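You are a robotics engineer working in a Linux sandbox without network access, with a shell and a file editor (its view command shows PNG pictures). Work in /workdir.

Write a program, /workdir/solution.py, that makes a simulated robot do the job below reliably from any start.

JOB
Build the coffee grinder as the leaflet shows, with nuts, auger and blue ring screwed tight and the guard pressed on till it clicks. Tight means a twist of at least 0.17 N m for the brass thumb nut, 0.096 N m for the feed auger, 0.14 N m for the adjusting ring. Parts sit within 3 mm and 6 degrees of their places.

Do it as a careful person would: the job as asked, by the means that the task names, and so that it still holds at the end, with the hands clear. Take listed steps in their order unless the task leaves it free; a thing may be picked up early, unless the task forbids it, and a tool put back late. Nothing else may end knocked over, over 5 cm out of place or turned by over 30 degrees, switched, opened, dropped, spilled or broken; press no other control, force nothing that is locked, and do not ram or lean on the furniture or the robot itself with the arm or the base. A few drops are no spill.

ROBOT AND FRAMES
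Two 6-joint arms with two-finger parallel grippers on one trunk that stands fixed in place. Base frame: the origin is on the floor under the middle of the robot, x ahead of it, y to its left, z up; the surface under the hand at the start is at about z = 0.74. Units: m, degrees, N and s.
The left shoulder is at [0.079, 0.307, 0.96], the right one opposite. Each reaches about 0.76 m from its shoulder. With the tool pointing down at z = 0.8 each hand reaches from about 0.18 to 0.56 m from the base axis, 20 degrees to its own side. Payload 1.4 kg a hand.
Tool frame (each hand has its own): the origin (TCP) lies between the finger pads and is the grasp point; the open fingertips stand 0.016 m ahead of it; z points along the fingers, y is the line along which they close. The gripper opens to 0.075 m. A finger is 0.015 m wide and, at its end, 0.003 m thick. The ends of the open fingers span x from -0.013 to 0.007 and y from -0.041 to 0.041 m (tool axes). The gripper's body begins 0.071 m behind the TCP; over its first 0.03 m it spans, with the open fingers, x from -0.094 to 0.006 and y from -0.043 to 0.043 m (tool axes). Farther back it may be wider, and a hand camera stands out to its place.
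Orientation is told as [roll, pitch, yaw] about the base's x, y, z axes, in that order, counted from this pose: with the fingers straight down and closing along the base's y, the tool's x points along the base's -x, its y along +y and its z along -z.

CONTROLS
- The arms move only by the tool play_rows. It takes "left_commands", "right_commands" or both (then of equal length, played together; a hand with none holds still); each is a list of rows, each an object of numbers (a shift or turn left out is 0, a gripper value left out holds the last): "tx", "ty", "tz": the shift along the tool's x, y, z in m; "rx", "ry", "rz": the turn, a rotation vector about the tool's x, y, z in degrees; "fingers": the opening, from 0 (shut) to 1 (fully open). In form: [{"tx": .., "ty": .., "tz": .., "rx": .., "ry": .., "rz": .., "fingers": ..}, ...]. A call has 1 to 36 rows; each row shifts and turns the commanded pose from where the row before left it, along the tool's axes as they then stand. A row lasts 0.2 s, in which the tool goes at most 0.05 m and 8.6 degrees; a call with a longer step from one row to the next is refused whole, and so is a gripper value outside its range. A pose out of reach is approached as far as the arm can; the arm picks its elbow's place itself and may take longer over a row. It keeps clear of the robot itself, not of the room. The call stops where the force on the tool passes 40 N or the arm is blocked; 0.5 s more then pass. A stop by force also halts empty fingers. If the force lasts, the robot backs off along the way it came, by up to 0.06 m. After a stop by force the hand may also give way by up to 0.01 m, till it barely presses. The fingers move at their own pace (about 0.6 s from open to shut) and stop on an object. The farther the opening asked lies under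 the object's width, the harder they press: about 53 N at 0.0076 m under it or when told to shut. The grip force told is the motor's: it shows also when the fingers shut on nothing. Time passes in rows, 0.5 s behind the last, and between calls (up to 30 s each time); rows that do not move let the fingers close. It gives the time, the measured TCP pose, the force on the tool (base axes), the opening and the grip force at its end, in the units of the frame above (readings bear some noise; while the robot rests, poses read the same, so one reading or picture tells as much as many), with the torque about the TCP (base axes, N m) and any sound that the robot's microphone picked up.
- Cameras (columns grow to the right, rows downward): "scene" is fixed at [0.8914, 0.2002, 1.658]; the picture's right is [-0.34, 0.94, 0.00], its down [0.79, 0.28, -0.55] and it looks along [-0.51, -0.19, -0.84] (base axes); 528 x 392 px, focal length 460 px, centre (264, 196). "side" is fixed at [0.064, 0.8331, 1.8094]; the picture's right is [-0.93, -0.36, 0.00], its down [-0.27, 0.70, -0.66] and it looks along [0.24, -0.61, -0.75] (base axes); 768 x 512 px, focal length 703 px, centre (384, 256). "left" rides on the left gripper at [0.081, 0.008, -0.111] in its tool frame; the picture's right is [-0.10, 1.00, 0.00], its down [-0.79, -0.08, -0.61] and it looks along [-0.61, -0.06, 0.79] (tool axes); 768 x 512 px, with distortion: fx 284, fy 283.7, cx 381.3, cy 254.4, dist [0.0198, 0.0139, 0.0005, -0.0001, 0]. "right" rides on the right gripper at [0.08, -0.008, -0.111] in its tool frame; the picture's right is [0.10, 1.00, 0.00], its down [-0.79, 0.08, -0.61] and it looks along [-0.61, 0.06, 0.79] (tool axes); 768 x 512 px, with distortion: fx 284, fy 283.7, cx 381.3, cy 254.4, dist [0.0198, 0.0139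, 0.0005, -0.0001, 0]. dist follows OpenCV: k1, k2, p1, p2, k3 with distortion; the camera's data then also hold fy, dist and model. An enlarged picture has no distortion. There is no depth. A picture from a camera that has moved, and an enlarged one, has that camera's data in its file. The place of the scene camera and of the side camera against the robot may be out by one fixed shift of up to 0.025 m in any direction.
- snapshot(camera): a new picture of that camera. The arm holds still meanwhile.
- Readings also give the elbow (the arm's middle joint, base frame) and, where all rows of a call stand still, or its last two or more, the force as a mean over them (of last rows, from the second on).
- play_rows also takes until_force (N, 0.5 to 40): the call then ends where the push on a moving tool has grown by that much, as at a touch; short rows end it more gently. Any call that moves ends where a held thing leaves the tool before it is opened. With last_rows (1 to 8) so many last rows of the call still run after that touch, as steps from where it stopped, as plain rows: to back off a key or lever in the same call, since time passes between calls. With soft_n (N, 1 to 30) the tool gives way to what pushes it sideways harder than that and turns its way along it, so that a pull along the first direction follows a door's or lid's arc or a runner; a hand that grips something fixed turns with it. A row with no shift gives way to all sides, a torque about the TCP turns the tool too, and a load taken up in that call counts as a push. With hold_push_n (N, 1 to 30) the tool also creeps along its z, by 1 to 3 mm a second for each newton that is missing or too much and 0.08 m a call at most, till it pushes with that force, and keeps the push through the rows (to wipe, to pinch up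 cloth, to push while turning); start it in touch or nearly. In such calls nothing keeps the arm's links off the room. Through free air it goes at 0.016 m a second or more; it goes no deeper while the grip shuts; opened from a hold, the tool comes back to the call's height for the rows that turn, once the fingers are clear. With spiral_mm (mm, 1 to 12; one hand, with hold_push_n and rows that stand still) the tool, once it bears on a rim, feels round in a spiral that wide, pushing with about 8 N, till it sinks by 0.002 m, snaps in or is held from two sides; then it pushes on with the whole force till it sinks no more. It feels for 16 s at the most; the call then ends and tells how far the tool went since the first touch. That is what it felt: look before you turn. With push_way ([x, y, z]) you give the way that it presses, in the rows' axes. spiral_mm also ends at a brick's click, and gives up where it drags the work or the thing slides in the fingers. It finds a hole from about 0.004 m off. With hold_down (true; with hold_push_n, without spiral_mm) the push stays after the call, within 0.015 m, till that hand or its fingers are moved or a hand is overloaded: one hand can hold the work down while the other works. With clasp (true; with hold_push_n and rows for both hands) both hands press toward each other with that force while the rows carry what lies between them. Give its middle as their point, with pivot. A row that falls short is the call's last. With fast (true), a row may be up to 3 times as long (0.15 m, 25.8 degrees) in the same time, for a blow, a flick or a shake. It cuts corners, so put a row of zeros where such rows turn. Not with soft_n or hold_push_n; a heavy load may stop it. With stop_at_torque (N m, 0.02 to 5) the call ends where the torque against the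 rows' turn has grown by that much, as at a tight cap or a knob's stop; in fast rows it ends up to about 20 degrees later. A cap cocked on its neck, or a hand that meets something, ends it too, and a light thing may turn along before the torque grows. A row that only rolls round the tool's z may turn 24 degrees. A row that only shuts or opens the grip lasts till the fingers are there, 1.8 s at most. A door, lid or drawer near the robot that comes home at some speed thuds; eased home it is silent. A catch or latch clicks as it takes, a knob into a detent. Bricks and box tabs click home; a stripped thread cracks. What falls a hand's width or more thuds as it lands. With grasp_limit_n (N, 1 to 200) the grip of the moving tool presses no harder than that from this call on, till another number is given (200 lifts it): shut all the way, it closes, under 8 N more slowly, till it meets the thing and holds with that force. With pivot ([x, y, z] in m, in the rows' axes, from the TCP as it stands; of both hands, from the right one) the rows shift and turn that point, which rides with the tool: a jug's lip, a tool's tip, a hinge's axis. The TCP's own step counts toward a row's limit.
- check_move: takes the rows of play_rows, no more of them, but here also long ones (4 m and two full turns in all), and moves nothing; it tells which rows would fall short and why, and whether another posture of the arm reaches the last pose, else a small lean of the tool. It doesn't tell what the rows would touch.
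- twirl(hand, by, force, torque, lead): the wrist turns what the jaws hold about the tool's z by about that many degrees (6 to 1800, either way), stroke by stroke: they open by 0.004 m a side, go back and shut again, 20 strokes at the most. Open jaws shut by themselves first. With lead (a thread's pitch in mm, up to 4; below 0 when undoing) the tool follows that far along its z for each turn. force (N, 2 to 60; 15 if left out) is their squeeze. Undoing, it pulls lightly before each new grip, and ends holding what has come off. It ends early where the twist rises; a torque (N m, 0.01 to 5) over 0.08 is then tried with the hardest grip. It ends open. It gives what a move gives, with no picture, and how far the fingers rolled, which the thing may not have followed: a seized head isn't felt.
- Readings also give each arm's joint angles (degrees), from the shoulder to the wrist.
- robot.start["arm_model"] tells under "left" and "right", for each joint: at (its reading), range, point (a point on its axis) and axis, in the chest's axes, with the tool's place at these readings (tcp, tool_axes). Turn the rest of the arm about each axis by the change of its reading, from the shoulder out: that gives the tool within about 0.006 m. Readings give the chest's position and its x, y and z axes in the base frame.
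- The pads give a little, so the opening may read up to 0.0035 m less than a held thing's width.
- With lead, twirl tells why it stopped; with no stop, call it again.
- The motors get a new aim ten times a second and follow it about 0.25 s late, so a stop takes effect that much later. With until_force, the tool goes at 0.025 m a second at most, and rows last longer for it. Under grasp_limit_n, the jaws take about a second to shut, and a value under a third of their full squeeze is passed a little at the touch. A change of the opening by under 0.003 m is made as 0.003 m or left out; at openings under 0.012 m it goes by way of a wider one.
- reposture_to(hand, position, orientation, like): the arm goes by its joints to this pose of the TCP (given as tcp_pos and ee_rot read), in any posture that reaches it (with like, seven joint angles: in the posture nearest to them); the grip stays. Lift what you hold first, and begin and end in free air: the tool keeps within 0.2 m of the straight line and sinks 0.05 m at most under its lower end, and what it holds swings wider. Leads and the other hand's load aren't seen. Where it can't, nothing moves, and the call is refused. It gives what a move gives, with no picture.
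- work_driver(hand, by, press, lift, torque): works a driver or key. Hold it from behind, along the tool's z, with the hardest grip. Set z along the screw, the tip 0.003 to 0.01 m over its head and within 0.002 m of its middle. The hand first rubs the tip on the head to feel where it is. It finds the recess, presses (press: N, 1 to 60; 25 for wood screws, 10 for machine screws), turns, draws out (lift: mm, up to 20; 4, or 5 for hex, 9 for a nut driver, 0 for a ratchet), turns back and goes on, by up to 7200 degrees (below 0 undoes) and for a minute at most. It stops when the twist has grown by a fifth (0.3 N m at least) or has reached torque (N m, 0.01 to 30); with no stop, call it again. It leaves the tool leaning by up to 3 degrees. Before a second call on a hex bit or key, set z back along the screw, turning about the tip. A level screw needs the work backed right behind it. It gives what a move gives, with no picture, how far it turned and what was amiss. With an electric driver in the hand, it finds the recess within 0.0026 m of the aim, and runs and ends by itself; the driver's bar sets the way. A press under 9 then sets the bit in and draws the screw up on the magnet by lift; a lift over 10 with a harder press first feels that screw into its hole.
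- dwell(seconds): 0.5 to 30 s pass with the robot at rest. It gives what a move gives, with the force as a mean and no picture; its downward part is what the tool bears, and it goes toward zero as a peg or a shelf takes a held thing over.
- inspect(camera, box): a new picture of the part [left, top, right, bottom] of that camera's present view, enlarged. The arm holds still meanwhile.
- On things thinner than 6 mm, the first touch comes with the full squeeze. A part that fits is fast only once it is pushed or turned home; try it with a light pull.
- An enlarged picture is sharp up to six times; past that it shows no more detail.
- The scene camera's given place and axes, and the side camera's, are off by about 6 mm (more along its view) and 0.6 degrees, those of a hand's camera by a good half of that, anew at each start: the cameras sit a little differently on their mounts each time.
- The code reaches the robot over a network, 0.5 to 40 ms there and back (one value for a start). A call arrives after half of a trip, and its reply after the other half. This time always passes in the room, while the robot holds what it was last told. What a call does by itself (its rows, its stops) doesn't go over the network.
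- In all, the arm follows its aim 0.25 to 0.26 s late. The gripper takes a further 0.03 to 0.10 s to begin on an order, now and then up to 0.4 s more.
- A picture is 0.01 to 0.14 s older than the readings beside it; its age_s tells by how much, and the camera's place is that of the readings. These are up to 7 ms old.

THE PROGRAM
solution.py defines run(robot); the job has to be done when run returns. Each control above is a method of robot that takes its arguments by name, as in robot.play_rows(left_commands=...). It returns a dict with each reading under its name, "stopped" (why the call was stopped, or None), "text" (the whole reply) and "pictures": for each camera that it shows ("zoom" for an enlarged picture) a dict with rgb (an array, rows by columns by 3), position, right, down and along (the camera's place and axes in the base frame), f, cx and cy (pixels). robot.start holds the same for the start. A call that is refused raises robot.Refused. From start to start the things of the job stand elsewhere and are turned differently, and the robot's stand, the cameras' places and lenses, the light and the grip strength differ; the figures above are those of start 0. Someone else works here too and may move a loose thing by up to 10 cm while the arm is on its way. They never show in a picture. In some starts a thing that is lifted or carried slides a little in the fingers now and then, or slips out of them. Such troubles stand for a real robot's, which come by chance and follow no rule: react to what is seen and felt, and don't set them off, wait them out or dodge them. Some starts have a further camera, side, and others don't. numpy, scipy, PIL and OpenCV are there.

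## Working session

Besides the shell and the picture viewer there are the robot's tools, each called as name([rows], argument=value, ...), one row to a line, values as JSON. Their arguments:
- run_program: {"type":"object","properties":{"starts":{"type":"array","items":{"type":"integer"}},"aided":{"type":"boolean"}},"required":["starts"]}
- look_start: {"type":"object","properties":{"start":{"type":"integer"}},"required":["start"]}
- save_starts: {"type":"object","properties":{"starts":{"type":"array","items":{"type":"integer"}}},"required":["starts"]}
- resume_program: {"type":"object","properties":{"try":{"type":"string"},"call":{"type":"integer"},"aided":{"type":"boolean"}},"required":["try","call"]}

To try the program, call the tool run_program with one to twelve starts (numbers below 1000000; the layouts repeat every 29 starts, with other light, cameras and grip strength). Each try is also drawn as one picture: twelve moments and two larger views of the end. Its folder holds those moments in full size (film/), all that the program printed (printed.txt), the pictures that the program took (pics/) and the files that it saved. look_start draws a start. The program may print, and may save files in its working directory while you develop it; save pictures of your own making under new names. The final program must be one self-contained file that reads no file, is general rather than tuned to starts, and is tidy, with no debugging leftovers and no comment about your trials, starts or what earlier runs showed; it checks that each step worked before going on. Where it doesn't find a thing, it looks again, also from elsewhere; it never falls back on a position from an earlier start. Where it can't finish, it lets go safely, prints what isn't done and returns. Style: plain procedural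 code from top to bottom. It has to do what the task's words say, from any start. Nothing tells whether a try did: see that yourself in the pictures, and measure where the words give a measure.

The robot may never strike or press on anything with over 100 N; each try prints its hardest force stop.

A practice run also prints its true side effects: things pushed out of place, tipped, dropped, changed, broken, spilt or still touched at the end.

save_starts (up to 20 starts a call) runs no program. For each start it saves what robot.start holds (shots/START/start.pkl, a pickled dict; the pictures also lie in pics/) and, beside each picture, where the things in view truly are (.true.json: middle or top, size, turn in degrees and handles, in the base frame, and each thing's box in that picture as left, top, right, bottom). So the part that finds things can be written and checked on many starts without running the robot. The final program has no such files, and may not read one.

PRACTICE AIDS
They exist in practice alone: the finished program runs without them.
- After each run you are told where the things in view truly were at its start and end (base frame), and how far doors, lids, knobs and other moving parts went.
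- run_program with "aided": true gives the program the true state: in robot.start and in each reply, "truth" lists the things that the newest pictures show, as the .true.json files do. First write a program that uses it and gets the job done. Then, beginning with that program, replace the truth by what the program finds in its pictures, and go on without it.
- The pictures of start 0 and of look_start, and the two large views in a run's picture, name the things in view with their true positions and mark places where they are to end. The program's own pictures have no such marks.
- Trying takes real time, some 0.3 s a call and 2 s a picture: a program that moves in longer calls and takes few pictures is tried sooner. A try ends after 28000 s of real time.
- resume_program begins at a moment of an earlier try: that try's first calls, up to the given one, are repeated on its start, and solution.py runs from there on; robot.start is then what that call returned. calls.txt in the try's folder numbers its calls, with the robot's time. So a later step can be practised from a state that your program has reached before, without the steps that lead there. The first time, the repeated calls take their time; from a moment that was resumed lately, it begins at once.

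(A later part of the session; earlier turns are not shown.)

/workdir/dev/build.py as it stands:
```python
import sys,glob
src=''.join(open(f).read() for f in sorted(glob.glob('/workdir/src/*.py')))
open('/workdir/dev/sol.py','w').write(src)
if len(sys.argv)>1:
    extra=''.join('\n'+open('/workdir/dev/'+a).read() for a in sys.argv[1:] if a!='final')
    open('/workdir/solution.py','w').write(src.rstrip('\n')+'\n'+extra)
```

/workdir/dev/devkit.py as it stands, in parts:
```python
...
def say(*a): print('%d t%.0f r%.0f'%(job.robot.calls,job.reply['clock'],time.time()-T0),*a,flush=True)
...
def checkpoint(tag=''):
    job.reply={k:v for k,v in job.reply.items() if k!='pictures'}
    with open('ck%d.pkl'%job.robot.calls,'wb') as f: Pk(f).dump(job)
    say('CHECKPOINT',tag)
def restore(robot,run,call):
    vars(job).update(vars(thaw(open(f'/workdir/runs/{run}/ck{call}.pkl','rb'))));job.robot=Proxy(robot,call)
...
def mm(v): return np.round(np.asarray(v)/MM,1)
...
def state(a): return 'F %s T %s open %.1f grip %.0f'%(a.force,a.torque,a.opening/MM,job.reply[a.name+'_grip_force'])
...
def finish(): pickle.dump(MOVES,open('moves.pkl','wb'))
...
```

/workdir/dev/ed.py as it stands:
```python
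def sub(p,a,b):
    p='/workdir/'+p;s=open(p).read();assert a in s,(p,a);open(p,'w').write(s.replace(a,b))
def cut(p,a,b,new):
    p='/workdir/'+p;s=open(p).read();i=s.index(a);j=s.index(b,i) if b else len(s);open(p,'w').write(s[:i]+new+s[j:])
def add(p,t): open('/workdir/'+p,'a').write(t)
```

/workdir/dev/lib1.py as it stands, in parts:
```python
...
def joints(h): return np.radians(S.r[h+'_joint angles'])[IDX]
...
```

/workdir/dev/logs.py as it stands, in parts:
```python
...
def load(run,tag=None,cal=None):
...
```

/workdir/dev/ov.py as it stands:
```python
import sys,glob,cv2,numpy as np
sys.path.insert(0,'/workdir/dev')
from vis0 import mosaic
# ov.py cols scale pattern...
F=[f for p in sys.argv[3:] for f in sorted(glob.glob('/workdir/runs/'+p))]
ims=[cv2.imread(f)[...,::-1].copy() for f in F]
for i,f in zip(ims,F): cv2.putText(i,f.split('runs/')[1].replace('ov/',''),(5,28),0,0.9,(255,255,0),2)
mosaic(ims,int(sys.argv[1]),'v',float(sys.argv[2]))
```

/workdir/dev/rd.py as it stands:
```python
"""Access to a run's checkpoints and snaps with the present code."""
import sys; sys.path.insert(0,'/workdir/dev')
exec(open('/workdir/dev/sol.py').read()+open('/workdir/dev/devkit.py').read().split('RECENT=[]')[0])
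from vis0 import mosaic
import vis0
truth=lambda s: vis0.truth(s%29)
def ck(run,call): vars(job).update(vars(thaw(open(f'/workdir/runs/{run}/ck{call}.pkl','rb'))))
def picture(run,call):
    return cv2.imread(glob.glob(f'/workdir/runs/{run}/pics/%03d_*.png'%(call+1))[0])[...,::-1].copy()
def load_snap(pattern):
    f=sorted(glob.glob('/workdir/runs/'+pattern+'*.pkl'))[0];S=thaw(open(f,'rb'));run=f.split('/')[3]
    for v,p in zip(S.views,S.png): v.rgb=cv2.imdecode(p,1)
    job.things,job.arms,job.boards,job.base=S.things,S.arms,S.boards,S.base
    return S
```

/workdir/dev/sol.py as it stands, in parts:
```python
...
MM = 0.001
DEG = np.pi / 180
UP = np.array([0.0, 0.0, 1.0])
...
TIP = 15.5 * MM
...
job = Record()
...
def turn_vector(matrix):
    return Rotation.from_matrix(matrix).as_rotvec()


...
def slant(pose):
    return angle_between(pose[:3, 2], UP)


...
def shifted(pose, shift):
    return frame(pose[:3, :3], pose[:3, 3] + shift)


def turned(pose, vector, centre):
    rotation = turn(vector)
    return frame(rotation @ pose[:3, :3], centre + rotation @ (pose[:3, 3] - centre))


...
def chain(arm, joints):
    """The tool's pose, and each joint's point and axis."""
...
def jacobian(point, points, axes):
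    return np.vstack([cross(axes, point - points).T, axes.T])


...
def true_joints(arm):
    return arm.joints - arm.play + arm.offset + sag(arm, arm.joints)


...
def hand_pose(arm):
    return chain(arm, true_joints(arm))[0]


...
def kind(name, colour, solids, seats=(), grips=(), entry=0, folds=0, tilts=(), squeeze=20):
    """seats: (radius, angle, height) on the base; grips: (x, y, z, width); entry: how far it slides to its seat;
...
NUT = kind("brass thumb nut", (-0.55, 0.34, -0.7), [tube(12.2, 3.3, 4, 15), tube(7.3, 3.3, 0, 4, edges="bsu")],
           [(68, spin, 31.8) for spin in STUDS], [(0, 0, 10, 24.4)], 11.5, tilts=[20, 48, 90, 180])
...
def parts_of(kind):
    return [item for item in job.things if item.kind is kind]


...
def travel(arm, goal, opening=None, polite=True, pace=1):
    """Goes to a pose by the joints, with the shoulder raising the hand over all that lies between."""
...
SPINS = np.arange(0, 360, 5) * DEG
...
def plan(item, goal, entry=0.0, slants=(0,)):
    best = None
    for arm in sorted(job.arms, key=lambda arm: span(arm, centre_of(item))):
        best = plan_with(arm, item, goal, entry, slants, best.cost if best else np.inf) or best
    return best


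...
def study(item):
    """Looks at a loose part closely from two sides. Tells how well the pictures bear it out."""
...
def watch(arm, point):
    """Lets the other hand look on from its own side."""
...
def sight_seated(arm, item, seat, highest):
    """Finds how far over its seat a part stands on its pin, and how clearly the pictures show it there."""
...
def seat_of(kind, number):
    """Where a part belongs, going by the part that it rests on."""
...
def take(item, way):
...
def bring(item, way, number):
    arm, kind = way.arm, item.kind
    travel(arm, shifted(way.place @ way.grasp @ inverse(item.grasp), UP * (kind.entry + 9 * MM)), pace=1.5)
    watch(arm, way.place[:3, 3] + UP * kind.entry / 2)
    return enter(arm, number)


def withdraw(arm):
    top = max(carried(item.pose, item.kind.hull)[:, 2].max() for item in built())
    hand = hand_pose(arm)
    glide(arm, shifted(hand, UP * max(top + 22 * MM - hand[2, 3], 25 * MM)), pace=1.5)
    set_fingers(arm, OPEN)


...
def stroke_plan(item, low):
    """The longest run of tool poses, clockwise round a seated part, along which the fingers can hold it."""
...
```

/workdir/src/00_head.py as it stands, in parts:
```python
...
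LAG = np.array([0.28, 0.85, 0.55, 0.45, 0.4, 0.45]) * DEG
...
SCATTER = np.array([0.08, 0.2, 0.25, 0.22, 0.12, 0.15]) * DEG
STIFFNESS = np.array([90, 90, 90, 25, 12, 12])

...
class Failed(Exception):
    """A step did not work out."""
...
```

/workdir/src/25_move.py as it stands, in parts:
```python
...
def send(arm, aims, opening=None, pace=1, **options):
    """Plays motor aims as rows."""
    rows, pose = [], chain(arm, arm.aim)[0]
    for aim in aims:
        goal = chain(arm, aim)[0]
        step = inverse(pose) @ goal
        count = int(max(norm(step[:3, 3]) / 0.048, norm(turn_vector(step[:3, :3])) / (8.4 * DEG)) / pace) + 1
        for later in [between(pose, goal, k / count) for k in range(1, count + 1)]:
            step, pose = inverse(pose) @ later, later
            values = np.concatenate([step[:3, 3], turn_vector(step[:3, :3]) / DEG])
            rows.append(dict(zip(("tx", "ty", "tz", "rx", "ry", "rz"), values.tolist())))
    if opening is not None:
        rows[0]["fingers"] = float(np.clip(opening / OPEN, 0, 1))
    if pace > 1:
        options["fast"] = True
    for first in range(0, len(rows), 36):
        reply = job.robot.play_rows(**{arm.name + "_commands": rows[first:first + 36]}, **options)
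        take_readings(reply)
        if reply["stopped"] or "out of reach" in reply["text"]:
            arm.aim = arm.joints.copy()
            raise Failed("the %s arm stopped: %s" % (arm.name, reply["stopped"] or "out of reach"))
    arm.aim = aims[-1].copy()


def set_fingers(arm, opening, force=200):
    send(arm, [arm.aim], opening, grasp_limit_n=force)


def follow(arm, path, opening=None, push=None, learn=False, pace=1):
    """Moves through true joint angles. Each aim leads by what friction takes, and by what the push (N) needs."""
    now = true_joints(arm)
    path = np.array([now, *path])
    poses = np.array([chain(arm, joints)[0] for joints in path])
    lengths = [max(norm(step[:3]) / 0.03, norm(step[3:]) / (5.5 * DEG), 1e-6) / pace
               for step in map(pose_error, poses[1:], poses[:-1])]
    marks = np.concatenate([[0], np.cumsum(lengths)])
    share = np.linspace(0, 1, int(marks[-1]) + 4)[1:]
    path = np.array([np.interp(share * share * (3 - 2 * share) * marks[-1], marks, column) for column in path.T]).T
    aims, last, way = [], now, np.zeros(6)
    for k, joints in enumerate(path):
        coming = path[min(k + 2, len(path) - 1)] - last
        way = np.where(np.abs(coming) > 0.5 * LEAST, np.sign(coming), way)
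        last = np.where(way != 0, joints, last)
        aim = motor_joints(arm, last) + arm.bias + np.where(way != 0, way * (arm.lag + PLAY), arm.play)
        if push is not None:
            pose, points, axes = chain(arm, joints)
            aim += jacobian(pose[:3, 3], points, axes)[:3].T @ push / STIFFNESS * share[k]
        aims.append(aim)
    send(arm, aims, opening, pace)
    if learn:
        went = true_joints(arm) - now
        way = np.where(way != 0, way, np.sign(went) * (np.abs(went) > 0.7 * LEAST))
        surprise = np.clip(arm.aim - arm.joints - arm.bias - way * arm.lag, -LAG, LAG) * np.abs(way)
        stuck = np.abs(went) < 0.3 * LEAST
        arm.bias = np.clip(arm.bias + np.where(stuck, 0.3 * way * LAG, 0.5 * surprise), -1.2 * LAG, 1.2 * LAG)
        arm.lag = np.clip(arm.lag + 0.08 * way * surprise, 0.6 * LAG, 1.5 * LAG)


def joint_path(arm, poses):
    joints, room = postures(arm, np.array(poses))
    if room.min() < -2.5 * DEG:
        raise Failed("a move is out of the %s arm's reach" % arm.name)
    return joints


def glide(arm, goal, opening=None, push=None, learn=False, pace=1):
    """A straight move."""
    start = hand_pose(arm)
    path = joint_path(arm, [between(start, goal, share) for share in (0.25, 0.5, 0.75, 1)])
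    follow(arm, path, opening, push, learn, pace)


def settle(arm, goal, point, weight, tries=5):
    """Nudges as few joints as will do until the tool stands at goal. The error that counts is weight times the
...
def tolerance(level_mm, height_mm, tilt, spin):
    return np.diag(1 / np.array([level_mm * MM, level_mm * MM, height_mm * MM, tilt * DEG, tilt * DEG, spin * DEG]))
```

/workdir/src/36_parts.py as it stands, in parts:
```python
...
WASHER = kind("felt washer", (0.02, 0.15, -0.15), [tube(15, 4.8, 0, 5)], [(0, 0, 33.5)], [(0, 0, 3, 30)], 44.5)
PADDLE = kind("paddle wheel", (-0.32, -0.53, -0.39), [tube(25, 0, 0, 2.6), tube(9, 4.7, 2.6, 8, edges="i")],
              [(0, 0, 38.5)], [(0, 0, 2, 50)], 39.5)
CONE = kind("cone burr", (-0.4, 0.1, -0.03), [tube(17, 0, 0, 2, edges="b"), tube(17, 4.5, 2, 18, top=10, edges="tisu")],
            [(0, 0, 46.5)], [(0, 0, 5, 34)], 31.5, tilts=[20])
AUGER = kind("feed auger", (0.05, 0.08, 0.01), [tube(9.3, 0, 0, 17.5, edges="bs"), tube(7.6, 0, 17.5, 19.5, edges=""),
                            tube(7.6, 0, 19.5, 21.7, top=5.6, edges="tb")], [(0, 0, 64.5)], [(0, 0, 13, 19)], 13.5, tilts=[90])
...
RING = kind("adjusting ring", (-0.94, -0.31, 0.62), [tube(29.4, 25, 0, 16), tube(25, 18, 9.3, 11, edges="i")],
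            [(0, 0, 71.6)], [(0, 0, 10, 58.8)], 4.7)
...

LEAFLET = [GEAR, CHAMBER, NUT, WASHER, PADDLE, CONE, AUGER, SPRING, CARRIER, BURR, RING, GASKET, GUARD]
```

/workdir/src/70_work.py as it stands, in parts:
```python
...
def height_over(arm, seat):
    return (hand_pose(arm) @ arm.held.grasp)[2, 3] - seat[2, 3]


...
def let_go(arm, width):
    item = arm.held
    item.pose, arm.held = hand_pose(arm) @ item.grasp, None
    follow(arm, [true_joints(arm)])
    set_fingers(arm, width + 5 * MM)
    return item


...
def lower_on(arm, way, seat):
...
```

View /workdir/pics/v.png

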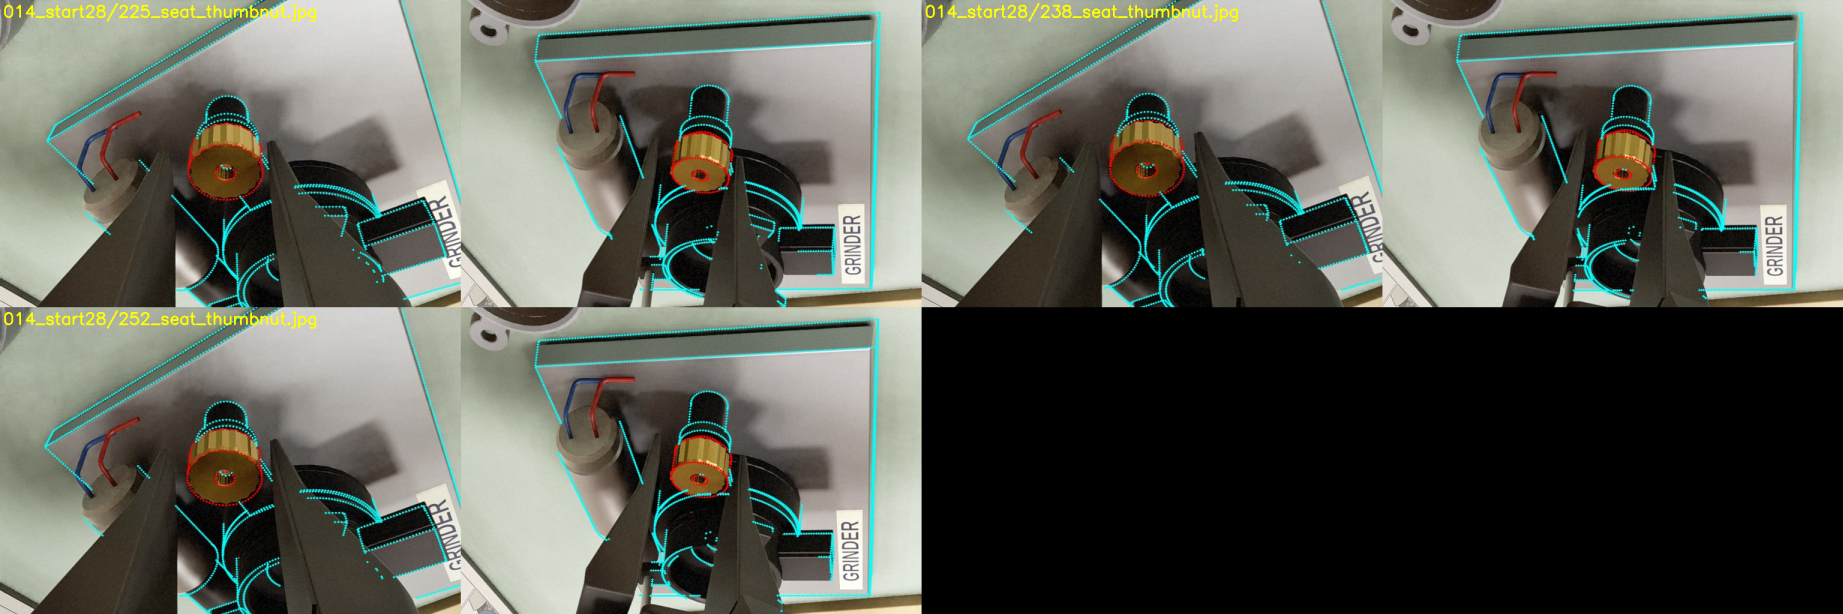

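```bash
cd /workdir/dev; cat > t_k.py <<'E'
from rd import *
for run in sys.argv[1:]:
    f=sorted(glob.glob(f'/workdir/runs/{run}/ck*.pkl'))[0];ck(run,int(f.split('ck')[-1][:-4]))
    M=pickle.load(open(f'/workdir/runs/{run}/moves.pkl','rb'))
    for arm in job.arms:
        X=[];Y=[]
        for c,n,_,aim,j,F,T,o,h in M:
            if n!=arm.name: continue
            pose,p,a=chain(arm,j);X.append(aim-j);Y.append(jacobian(pose[:3,3],p,a).T@np.concatenate([F,T]))
        X=np.array(X);Y=np.array(Y)
        if len(X)<20: continue
        print(run,arm.name,len(X))
        for k in range(6):
            c=np.polyfit(X[:,k],Y[:,k],1);print('  j',k,'K %.1f off %.2f res %.2f sd %.2f'%(-c[0],c[1],np.std(Y[:,k]-np.polyval(c,X[:,k])),np.std(Y[:,k])),'lag sd %.2f'%np.std(X[:,k]/DEG))
E
python3 t_k.py 014_start28 012_start28 012_start26
```

```text
014_start28 left 89
  j 0 K 26.9 off 0.03 res 0.27 sd 0.29 lag sd 0.26
  j 1 K -8.8 off -0.09 res 0.47 sd 0.48 lag sd 0.46
  j 2 K 26.5 off -0.12 res 0.47 sd 0.53 lag sd 0.52
  j 3 K -3.9 off -0.25 res 0.37 sd 0.37 lag sd 0.49
  j 4 K 6.1 off 0.00 res 0.09 sd 0.10 lag sd 0.34
  j 5 K -1.7 off 0.02 res 0.07 sd 0.07 lag sd 0.50
012_start28 left 68
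  j 0 K 5.4 off -0.03 res 0.24 sd 0.24 lag sd 0.21
  j 1 K 7.2 off 0.07 res 0.56 sd 0.57 lag sd 0.83
  j 2 K 27.6 off 0.10 res 0.48 sd 0.55 lag sd 0.54
  j 3 K -6.9 off 0.06 res 0.34 sd 0.34 lag sd 0.40
  j 4 K -0.3 off -0.00 res 0.10 sd 0.10 lag sd 0.32
  j 5 K 2.8 off -0.01 res 0.04 sd 0.04 lag sd 0.38
012_start26 left 44
  j 0 K 5.5 off -0.02 res 0.22 sd 0.22 lag sd 0.23
  j 1 K 7.6 off -0.06 res 0.42 sd 0.43 lag sd 0.77
  j 2 K 24.5 off -0.10 res 0.46 sd 0.52 lag sd 0.59
  j 3 K -6.6 off 0.01 res 0.38 sd 0.39 lag sd 0.46
  j 4 K 3.3 off -0.00 res 0.09 sd 0.09 lag sd 0.32
  j 5 K 1.5 off -0.01 res 0.05 sd 0.05 lag sd 0.37
```

```bash
cd /workdir/dev
python3 - <<'E'
from ed import *
sub('src/25_move.py','push=None, learn=False, pace=1):\n    """Moves through','push=None, learn=False, pace=1, **options):\n    """Moves through')
sub('src/25_move.py','send(arm, aims, opening, pace)','send(arm, aims, opening, pace, **options)')
E
cat > x4.py <<'E'
def simple(kind,number=0,item=None):
    item=item or min([i for i in parts_of(kind) if i.seat is None],key=lambda i:slant(i.pose))
    study(item);way=plan(item,seat_of(kind,number),kind.entry);take(item,way);seat=bring(item,way,number)
    return item,way,seat
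def ramp(item,number,steps):
    seat=seat_of(item.kind,number);plan_=stroke_plan(item,seat[:3,3]);arm=plan_.arm
    P=plan_.poses;glide(arm,P[0]);follow(arm,joint_path(arm,P[:len(P)//2]),learn=True);settle(arm,P[len(P)//2-1],UP*TIP,tolerance(1.5,1.2,3,5),3);set_fingers(arm,0,53)
    start=hand_pose(arm);q0=true_joints(arm);a0=arm.aim.copy();j0=arm.joints.copy()
    for k in steps:
        q=joint_path(arm,[turned(start,-UP*k*DEG,seat[:3,3])])[0];send(arm,[a0+q-q0])
        say('ramp',k,'turned %.1f'%(turn_vector(hand_pose(arm)[:3,:3]@start[:3,:3].T)[2]/DEG),state(arm),(arm.aim-arm.joints)/DEG)
    follow(arm,[true_joints(arm)]);set_fingers(arm,plan_.width+10*MM);withdraw(arm)
def run(robot):
    restore(robot,'014_start28',238)
    try:
        item=[i for i in parts_of(NUT) if i.seat is not None][0]
        ramp(item,0,[1,2,3,4,5,6,7,8,9,10,12,14,16,18,20,23,26,30,34,38,42])
    except Exception: traceback.print_exc(file=sys.stdout)
    finish()
E
python3 build.py devkit.py x4.py
```

```text
(no output)
```

resume_program(try="014_start28", call=238)

```text
start 28: the program ran to its end; ended at 439 s after 31 calls; force stops 0; side effects: none; picture: runs/015_start28/film.png
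truly, at the start (base frame, m): grinder base middle [0.494, 0.11, 0.779], turned -99.0 degrees; drive gear middle [0.351, 0.269, 0.757], turned -30.0 degrees; grinding chamber middle [0.521, 0.34, 0.772], turned -90.0 degrees; felt washer middle [0.431, 0.28, 0.757], turned -90.0 degrees; paddle wheel middle [0.421, 0.36, 0.759], turned -90.0 degrees; cone burr middle [0.341, 0.39, 0.764], turned -90.0 degrees; short spring middle [0.475, -0.322, 0.747], turned -139.0 degrees; short spring middle [0.355, -0.135, 0.755], turned 15.0 degrees; short spring middle [0.371, -0.308, 0.755], turned 73.0 degrees; burr carrier middle [0.521, -0.062, 0.759], turned -168.0 degrees; ring burr middle [0.493, 0.474, 0.76], turned 13.0 degrees; hopper gasket middle [0.416, -0.19, 0.753], turned -90.0 degrees; brass thumb nut middle [0.298, -0.033, 0.751], turned 61.0 degrees; brass thumb nut middle [0.563, -0.303, 0.755], turned -81.0 degrees; feed auger middle [0.304, 0.533, 0.749], turned -171.0 degrees; adjusting ring middle [0.416, -0.049, 0.756], turned 26.0 degrees
truly, at the end (base frame, m): grinder base middle [0.494, 0.11, 0.779], turned -99.0 degrees; drive gear middle [0.494, 0.11, 0.767], turned -50.0 degrees; grinding chamber middle [0.489, 0.112, 0.792], turned -99.0 degrees; felt washer middle [0.431, 0.28, 0.757], turned -90.0 degrees; paddle wheel middle [0.421, 0.36, 0.759], turned -90.0 degrees; cone burr middle [0.341, 0.39, 0.764], turned -90.0 degrees; short spring middle [0.475, -0.322, 0.747], turned -139.0 degrees; short spring middle [0.355, -0.135, 0.755], turned 15.0 degrees; short spring middle [0.371, -0.308, 0.755], turned 73.0 degrees; burr carrier middle [0.521, -0.062, 0.759], turned -168.0 degrees; ring burr middle [0.493, 0.474, 0.76], turned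 13.0 degrees; hopper gasket middle [0.416, -0.19, 0.753], turned -90.0 degrees; brass thumb nut middle [0.298, -0.033, 0.751], turned 61.0 degrees; brass thumb nut middle [0.483, 0.043, 0.779], turned -88.0 degrees; feed auger middle [0.304, 0.533, 0.749], turned -171.0 degrees; adjusting ring middle [0.416, -0.049, 0.756], turned 26.0 degrees
  0.23 -2.05]
247 t420 r298 ramp 3 turned -1.4 F [-2.5  0.5 -0.4] T [ 0.13 -0.1   0.22] open 22.9 grip 57 [-0.03 -0.69 -0.28  0.02  0.26 -1.91]
248 t421 r300 ramp 4 turned -2.1 F [-5.8  2.2  0.7] T [ 0.   -0.3   0.22] open 22.9 grip 57 [ 0.08 -0.52 -0.62  0.18  0.36 -2.18]
249 t422 r301 ramp 5 turned -3.1 F [-4.   1.2 -0.2] T [-0.03 -0.27  0.18] open 22.9 grip 57 [-0.04 -0.56 -0.54  0.27  0.28 -2.25]
250 t422 r303 ramp 6 turned -4.0 F [-4.5  0.6  1. ] T [ 0.04 -0.26  0.21] open 22.9 grip 57 [ 0.07 -0.92  0.16 -0.34  0.37 -2.32]
251 t423 r304 ramp 7 turned -4.9 F [ 1.3 -3.   0.7] T [ 0.14 -0.2   0.22] open 22.9 grip 57 [ 0.04 -0.84  0.13 -0.18  0.32 -2.32]
252 t424 r306 ramp 8 turned -5.7 F [ 2.  -3.5  0.1] T [ 0.16 -0.11  0.26] open 22.9 grip 57 [ 0.22 -0.85  0.18 -0.26  0.39 -2.55]
253 t425 r308 ramp 9 turned -6.8 F [-2.   0.2  1.1] T [ 0.02 -0.09  0.21] open 22.9 grip 57 [-0.   -0.84  0.01 -0.13  0.31 -2.48]
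254 t426 r310 ramp 10 turned -7.5 F [-4.1  0.5  0.5] T [ 0.02 -0.23  0.23] open 22.9 grip 57 [ 0.02 -0.88  0.1  -0.21  0.3  -2.75]
255 t426 r312 ramp 12 turned -9.4 F [-2.1  0.5  0. ] T [-0.01 -0.16  0.21] open 22.9 grip 57 [ 0.   -0.78 -0.06 -0.03  0.35 -2.9 ]
256 t427 r313 ramp 14 turned -11.0 F [-0.5 -0.3  0.6] T [-0.04 -0.25  0.32] open 22.9 grip 57 [ 0.04 -0.89  0.16 -0.11  0.34 -3.27]
257 t428 r315 ramp 16 turned -12.8 F [-1.6 -1.  -0.1] T [-0.04 -0.32  0.27] open 22.9 grip 57 [ 0.06 -1.02  0.41 -0.28  0.34 -3.43]
258 t429 r317 ramp 18 turned -14.5 F [-2.6 -1.6  0. ] T [-0.06 -0.33  0.33] open 22.9 grip 58 [ 0.1  -1.17  0.72 -0.49  0.35 -3.7 ]
259 t429 r318 ramp 20 turned -16.5 F [-3.1 -0.4 -0.2] T [-0.05 -0.29  0.42] open 22.9 grip 56 [ 0.07 -1.32  0.98 -0.67  0.34 -3.73]
260 t430 r320 ramp 23 turned -18.9 F [-0.2 -2.2  1.3] T [-0.07 -0.3   0.44] open 22.9 grip 57 [ 0.1  -1.53  1.42 -0.92  0.32 -4.29]
261 t431 r322 ramp 26 turned -22.0 F [ 1.7 -2.6 -0.2] T [0.02 0.15 0.47] open 22.9 grip 56 [ 0.17 -0.85  0.2   0.02  0.61 -4.14]
262 t432 r323 ramp 30 turned -25.4 F [ 3.9 -3.3  0.9] T [0.17 0.14 0.71] open 22.9 grip 57 [ 0.21 -1.06  0.59 -0.17  0.59 -4.73]
263 t432 r325 ramp 34 turned -28.9 F [-0.7 -1.6  0.7] T [-0.08 -0.27  0.66] open 22.9 grip 58 [ 0.2  -1.3   1.01 -0.43  0.55 -5.21]
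264 t433 r327 ramp 38 turned -32.7 F [ 0.7 -3.1  0.4] T [-0.02 -0.24  0.72] open 23.2 grip 57 [ 0.23 -1.38  1.19 -0.49  0.64 -5.42]
265 t434 r330 ramp 42 turned -37.1 F [-2.4 -0.7  0.7] T [-0.07 -0.13  0.68] open 23.4 grip 58 [ 0.24 -1.06  0.44  0.03  0.69 -5.  ]
```

```bash
cd /workdir/dev
python3 - <<'E'
from ed import *
cut('src/25_move.py','''        if reply["stopped"] or "out''','def set_fingers','''        if reply["stopped"] or "out of reach" in reply["text"]:
            arm.aim = arm.joints.copy()
            if "stop_at_torque" in options and "torque" in str(reply["stopped"]):
                return True
            raise Failed("the %s arm stopped: %s" % (arm.name, reply["stopped"] or "out of reach"))
    arm.aim = aims[-1].copy()
    return False


''')
sub('src/25_move.py','    send(arm, aims, opening, pace, **options)\n','    stopped = send(arm, aims, opening, pace, **options)\n')
sub('src/25_move.py','0.6 * LAG, 1.5 * LAG)\n','0.6 * LAG, 1.5 * LAG)\n    return stopped\n')
sub('src/00_head.py','[90, 90, 90, 25, 12, 12]','[90, 90, 90, 25, 9, 9]')
add('src/70_work.py','''

def tighten(arm, item, axis):
    """With a firm grip, turns on in small steps until the wrist bears well over the twist that is asked for."""
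    set_fingers(arm, 0, 40)
    start, joints, aim = hand_pose(arm), true_joints(arm), arm.aim.copy()
    for angle in np.arange(3, 64, 4) * DEG:
        send(arm, [aim + joint_path(arm, [turned(start, -UP * angle, axis)])[0] - joints])
        wound = (abs(arm.aim[5] - arm.joints[5]) - LAG[5]) * STIFFNESS[5]
        if (arm.torque[2] + wound) / 2 > 1.5 * item.kind.tight + 0.08:
            return True
    return False


def screw(item, number):
    """Screws a part down by light strokes, whose slip spares the thread, and then tightens it."""
    kind, seat = item.kind, seat_of(item.kind, number)
    run = stroke_plan(item, seat[:3, 3])
    arm, wide, height = run.arm, run.width + 10 * MM, item.pose[2, 3] - seat[2, 3]
    travel(arm, shifted(run.poses[0], UP * (height + 25 * MM)), wide, pace=2)
    watch(arm, seat[:3, 3])
    height, _ = sight_seated(arm, item, seat, kind.entry)
    for stroke in range(1, 30):
        seat = seat_of(kind, number)
        poses = [shifted(pose, seat[:3, 3] - run.low + UP * max(height, 0)) for pose in run.poses]
        path = joint_path(arm, poses)
        if stroke == 1:
            glide(arm, poses[0], learn=True)
        else:
            follow(arm, path[:np.argmin(np.abs(path[:, 5] - true_joints(arm)[5])) + 1][::-1], learn=True, pace=2.9)
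        settle(arm, poses[0], UP * TIP, tolerance(2.2, 1.6, 5, 10), 2)
        set_fingers(arm, 0, kind.stroke_grip)
        met = follow(arm, path, push=-UP * 2, pace=2, stop_at_torque=0.07)
        set_fingers(arm, wide)
        height -= kind.pitch * len(poses) / len(SPINS)
        if met or stroke % 4 == 0:
            follow(arm, path[:np.argmin(np.abs(path[:, 5] - true_joints(arm)[5])) + 1][::-1], learn=True, pace=2.9)
            height, _ = sight_seated(arm, item, seat, max(height, 0) + 3 * MM)
            if met and height < 9 * MM:
                return run, height
    raise Failed("the %s doesn't screw down" % kind.name)
''')
sub('src/36_parts.py','LEAFLET = [','''for part, tight, pitch, stroke_grip in ((NUT, 0.17, 1, 8), (AUGER, 0.096, 1.25, 10), (RING, 0.14, 1.5, 6)):
    part.tight, part.pitch, part.stroke_grip = tight, pitch * MM, stroke_grip

LEAFLET = [''')
cut('dev/x4.py','def run',None,'''def run(robot):
    restore(robot,'014_start28',238)
    try:
        withdraw(job.arms[1])
        for kind in (WASHER,PADDLE,CONE):
            item,way,seat=simple(kind);lower_on(way.arm,way,seat);checkpoint(kind.name)
        item,way,seat=simple(AUGER);arm=way.arm;say('height',mm(height_over(arm,seat)))
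        let_go(arm,way.width);withdraw(arm);sight_seated(arm,item,seat,AUGER.entry);checkpoint('auger on')
    except Exception: traceback.print_exc(file=sys.stdout)
    finish()
''')
E
python3 build.py devkit.py x4.py
```

```text
(no output)
```

resume_program(try="014_start28", call=238)

```text
start 28: the program ran to its end; ended at 570 s after 123 calls; force stops 0; side effects: none; picture: runs/016_start28/film.png
truly, at the start (base frame, m): grinder base middle [0.494, 0.11, 0.779], turned -99.0 degrees; drive gear middle [0.351, 0.269, 0.757], turned -30.0 degrees; grinding chamber middle [0.521, 0.34, 0.772], turned -90.0 degrees; felt washer middle [0.431, 0.28, 0.757], turned -90.0 degrees; paddle wheel middle [0.421, 0.36, 0.759], turned -90.0 degrees; cone burr middle [0.341, 0.39, 0.764], turned -90.0 degrees; short spring middle [0.475, -0.322, 0.747], turned -139.0 degrees; short spring middle [0.355, -0.135, 0.755], turned 15.0 degrees; short spring middle [0.371, -0.308, 0.755], turned 73.0 degrees; burr carrier middle [0.521, -0.062, 0.759], turned -168.0 degrees; ring burr middle [0.493, 0.474, 0.76], turned 13.0 degrees; hopper gasket middle [0.416, -0.19, 0.753], turned -90.0 degrees; brass thumb nut middle [0.298, -0.033, 0.751], turned 61.0 degrees; brass thumb nut middle [0.563, -0.303, 0.755], turned -81.0 degrees; feed auger middle [0.304, 0.533, 0.749], turned -171.0 degrees; adjusting ring middle [0.416, -0.049, 0.756], turned 26.0 degrees
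truly, at the end (base frame, m): grinder base middle [0.494, 0.11, 0.779], turned -99.0 degrees; grinding chamber middle [0.489, 0.112, 0.793], turned -99.0 degrees; felt washer middle [0.494, 0.11, 0.778], turned -112.0 degrees; paddle wheel middle [0.494, 0.11, 0.785], turned -114.0 degrees; cone burr middle [0.494, 0.11, 0.798], turned -136.0 degrees; short spring middle [0.475, -0.322, 0.747], turned -139.0 degrees; short spring middle [0.355, -0.135, 0.755], turned 15.0 degrees; short spring middle [0.371, -0.308, 0.755], turned 73.0 degrees; burr carrier middle [0.521, -0.062, 0.759], turned -168.0 degrees; ring burr middle [0.493, 0.474, 0.76], turned 13.0 degrees; hopper gasket middle [0.416, -0.19, 0.753], turned -90.0 degrees; brass thumb nut middle [0.298, -0.033, 0.751], turned 61.0 degrees; brass thumb nut middle [0.483, 0.043, 0.779], turned -56.0 degrees; feed auger middle [0.494, 0.11, 0.822], turned 45.0 degrees; adjusting ring middle [0.416, -0.049, 0.756], turned 26.0 degrees; finger guard middle [0.516, -0.22, 0.76], turned -90.0 degrees
spin -0.1
289 t474 r159   settle 1 moves from [ 0.4 -1.1 -6.9] to 0.8 [-0.2  0.2 -0.9] [ 0.98  0.01 -1.26]
290 t475 r161   sink 10.9 went [-1.3  0.3 -7.9] F [ 1.1  0.1 -0.9] T [0.01 0.02 0.  ] open 49.2 grip 17
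291 t477 r164   sink 3.0 went [ 0.7 -0.1 -9.7] F [0.6 0.9 0.7] T [-0.03 -0.02  0.  ] open 49.2 grip 17
298 t482 r180  seated paddle wheel h 2.1 sc 0.48 [0.54 0.54] [0.1 0.2 2.1] tilt 0.8 spin -0.0
298 t482 r181 CHECKPOINT paddle wheel
302 t491 r192 study cone burr 0.45 moved [ 1.9  0.6 -0.1] at [337.1 392.2 764.9] tilt 2
302 t491 r193 plan cone burr l c1.1 [l10 r-2 y4]->[l10 r0 y0] stop 1 w34 g[ 1. -0. 13.]
305 t496 r198   settle 0 moves from [1.1 0.3 0.7] to 0.8 [1.1 0.3 0.7] [ 0.04 -0.23 -0.  ]
309 t500 r201   settle 3 moves from [1.  0.3 1. ] to 1.2 [-0.7 -0.3  0.9] [ 1.22  0.51 -0.44]
310 t502 r202   shut F [0.2 0.  0.4] T [-0.01 -0.04 -0.06] open 33.4 grip 17
314 t506 r210  held 0.46 views [0.63 0.55] grasp change [-0.8  0.2  0.9] [-1.73 -0.62  0.77] base [ 0.  -0.1 -0.9] tilt 0.2 spin 0.0
321 t517 r221   settle 7 moves from [ 2.2 -1.6 -3.5] to 1.6 [ 0.9 -0.2  1.2] [-1.14  1.03 -0.7 ]
322 t518 r222   sink 8.8 went [ 0.1 -0.2 -2.5] F [ 0.4  0.3 -0.6] T [ 0.02  0.02 -0.01] open 33.4 grip 16
323 t519 r224   sink 3.0 went [ 0.5  0.2 -6.6] F [-0.2  1.   0.2] T [-0.02 -0.01 -0.03] open 33.4 grip 17
330 t524 r237  seated cone burr h 6.6 sc 0.33 [0.61 0.53] [-0.  -0.1  6.6] tilt 1.2 spin -0.0
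330 t524 r238 CHECKPOINT cone burr
334 t533 r246 study feed auger 0.39 moved [ 1.3  3.9 -4. ] at [298.7 538.5 746.7] tilt 99
334 t533 r246 plan feed auger l c10.3 [l-33 r1 y50]->[l64 r0 y0] stop 1 w19 g[12.  0. 19.]
337 t538 r250   settle 0 moves from [ 0.1 -0.4 -0.6] to 0.3 [ 0.1 -0.4 -0.6] [-0.23  0.01  0.05]
341 t542 r253   settle 3 moves from [-0.1 -0.7 -1.3] to 1.1 [ 0.1  0.3 -0.7] [-1.02 -2.07  0.85]
342 t544 r254   shut F [-0.9 -2.1 -0.8] T [0.03 0.   0.03] open 17.0 grip 16
346 t551 r266  held 0.36 views [0.56 0.53] grasp change [ 0.5 -0.1 -0.7] [ 0.02 -4.58 -0.  ] base [ 0.6  1.3 -1.4] tilt 0.5 spin 0.3
353 t562 r283   settle 7 moves from [ 8.7 -4.3  0. ] to 1.0 [0.2 0.  1. ] [-0.03  1.28 -0.03]
354 t564 r286   sink 9.0 went [-0.6  1.  -6.1] F [ 0.5 -0.4  0.4] T [ 0.01 -0.01  0.  ] open 17.0 grip 16
355 t565 r292   sink 3.0 went [ 0.1  0.2 -1.6] F [-3.1  2.1  6.2] T [ 0.05  0.1  -0.04] open 16.9 grip 17
355 t565 r292 height 9.7
361 t570 r306  seated feed auger h 15.1 sc 0.37 [0.56 0.53] [-0.1 -0.1 15.1] tilt 0.1 spin 0.0
361 t570 r307 CHECKPOINT auger on
```

```bash
cd /workdir; grep -v settle runs/016_start28/printed.txt | cut -c1-170 | head -18; python3 dev/ov.py 2 0.6 '016_start28/ov/*_[hs]e*.jpg'
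```

```text
244 t414 r29 study felt washer 0.67 moved [ 2.9 -0.1 -0.5] at [428.3 282.2 757.1] tilt 0
244 t414 r30 plan felt washer l c1.7 [l9 r0 y0]->[l10 r0 y0] stop 11 w30 g[ 1.  0. 11.]
249 t421 r39   shut F [-0.9  1.7  1.1] T [-0.01  0.    0.01] open 29.2 grip 16
253 t425 r48  held 0.64 views [0.61 0.55] grasp change [-0.6 -0.   0.5] [-0.25  1.06  0.11] base [ 0.7 -1.5 -0.8] tilt 0.3 spin 0.6
257 t432 r60   sink 8.9 went [-1.4  0.8 -4.8] F [-0.8  1.5  1.6] T [-0.01 -0.01  0.  ] open 29.2 grip 17
258 t433 r63   sink 3.0 went [ 0.   0.4 -0.5] F [-0.6 -0.9  6.6] T [-0.02 -0.01  0.01] open 29.2 grip 16
259 t434 r66   sink -6.0 went [-0.3  0.1  1.3] F [ 0.3  0.3 -1. ] T [ 0.04 -0.01  0.  ] open 29.2 grip 16
261 t434 r71  held 0.65 views [0.61 0.55] grasp change [-0.1 -0.   0. ] [ 0.06 -0.54 -0.03] base [-0.1  0.7  0.9] tilt 0.1 spin 0.1
264 t440 r84   sink 8.2 went [-1.1  0.6 -4.2] F [-2.6  0.7  0.2] T [ 0.   -0.03  0.04] open 29.2 grip 17
265 t442 r86   sink 3.0 went [ 0.1 -0.  -2.2] F [-1.5  0.8  1.5] T [-0.03 -0.06  0.02] open 29.2 grip 17
272 t447 r100  seated felt washer h 2.7 sc 0.63 [0.56 0.54] [-0.2  0.4  2.7] tilt 1.4 spin -0.0
272 t447 r101 CHECKPOINT felt washer
276 t455 r115 study paddle wheel 0.60 moved [ 1.9  1.5 -0.5] at [417.2 363.4 758.5] tilt 1
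276 t455 r116 plan paddle wheel l c2.2 [l4 r0 y-9]->[l4 r0 y0] stop 22 w50 g[ 0.  0. 10.]
284 t466 r135   shut F [ 0.1  0.2 -0.1] T [-0.03 -0.04  0.02] open 49.2 grip 17
288 t470 r150  held 0.64 views [0.59 0.55] grasp change [-0.3  0.   0.4] [ 0.72 -0.74 -0.12] base [ 0.1 -0.3 -1.2] tilt 0.1 spin -0.1
290 t475 r161   sink 10.9 went [-1.3  0.3 -7.9] F [ 1.1  0.1 -0.9] T [0.01 0.02 0.  ] open 49.2 grip 17
291 t477 r164   sink 3.0 went [ 0.7 -0.1 -9.7] F [0.6 0.9 0.7] T [-0.03 -0.02  0.  ] open 49.2 grip 17
```

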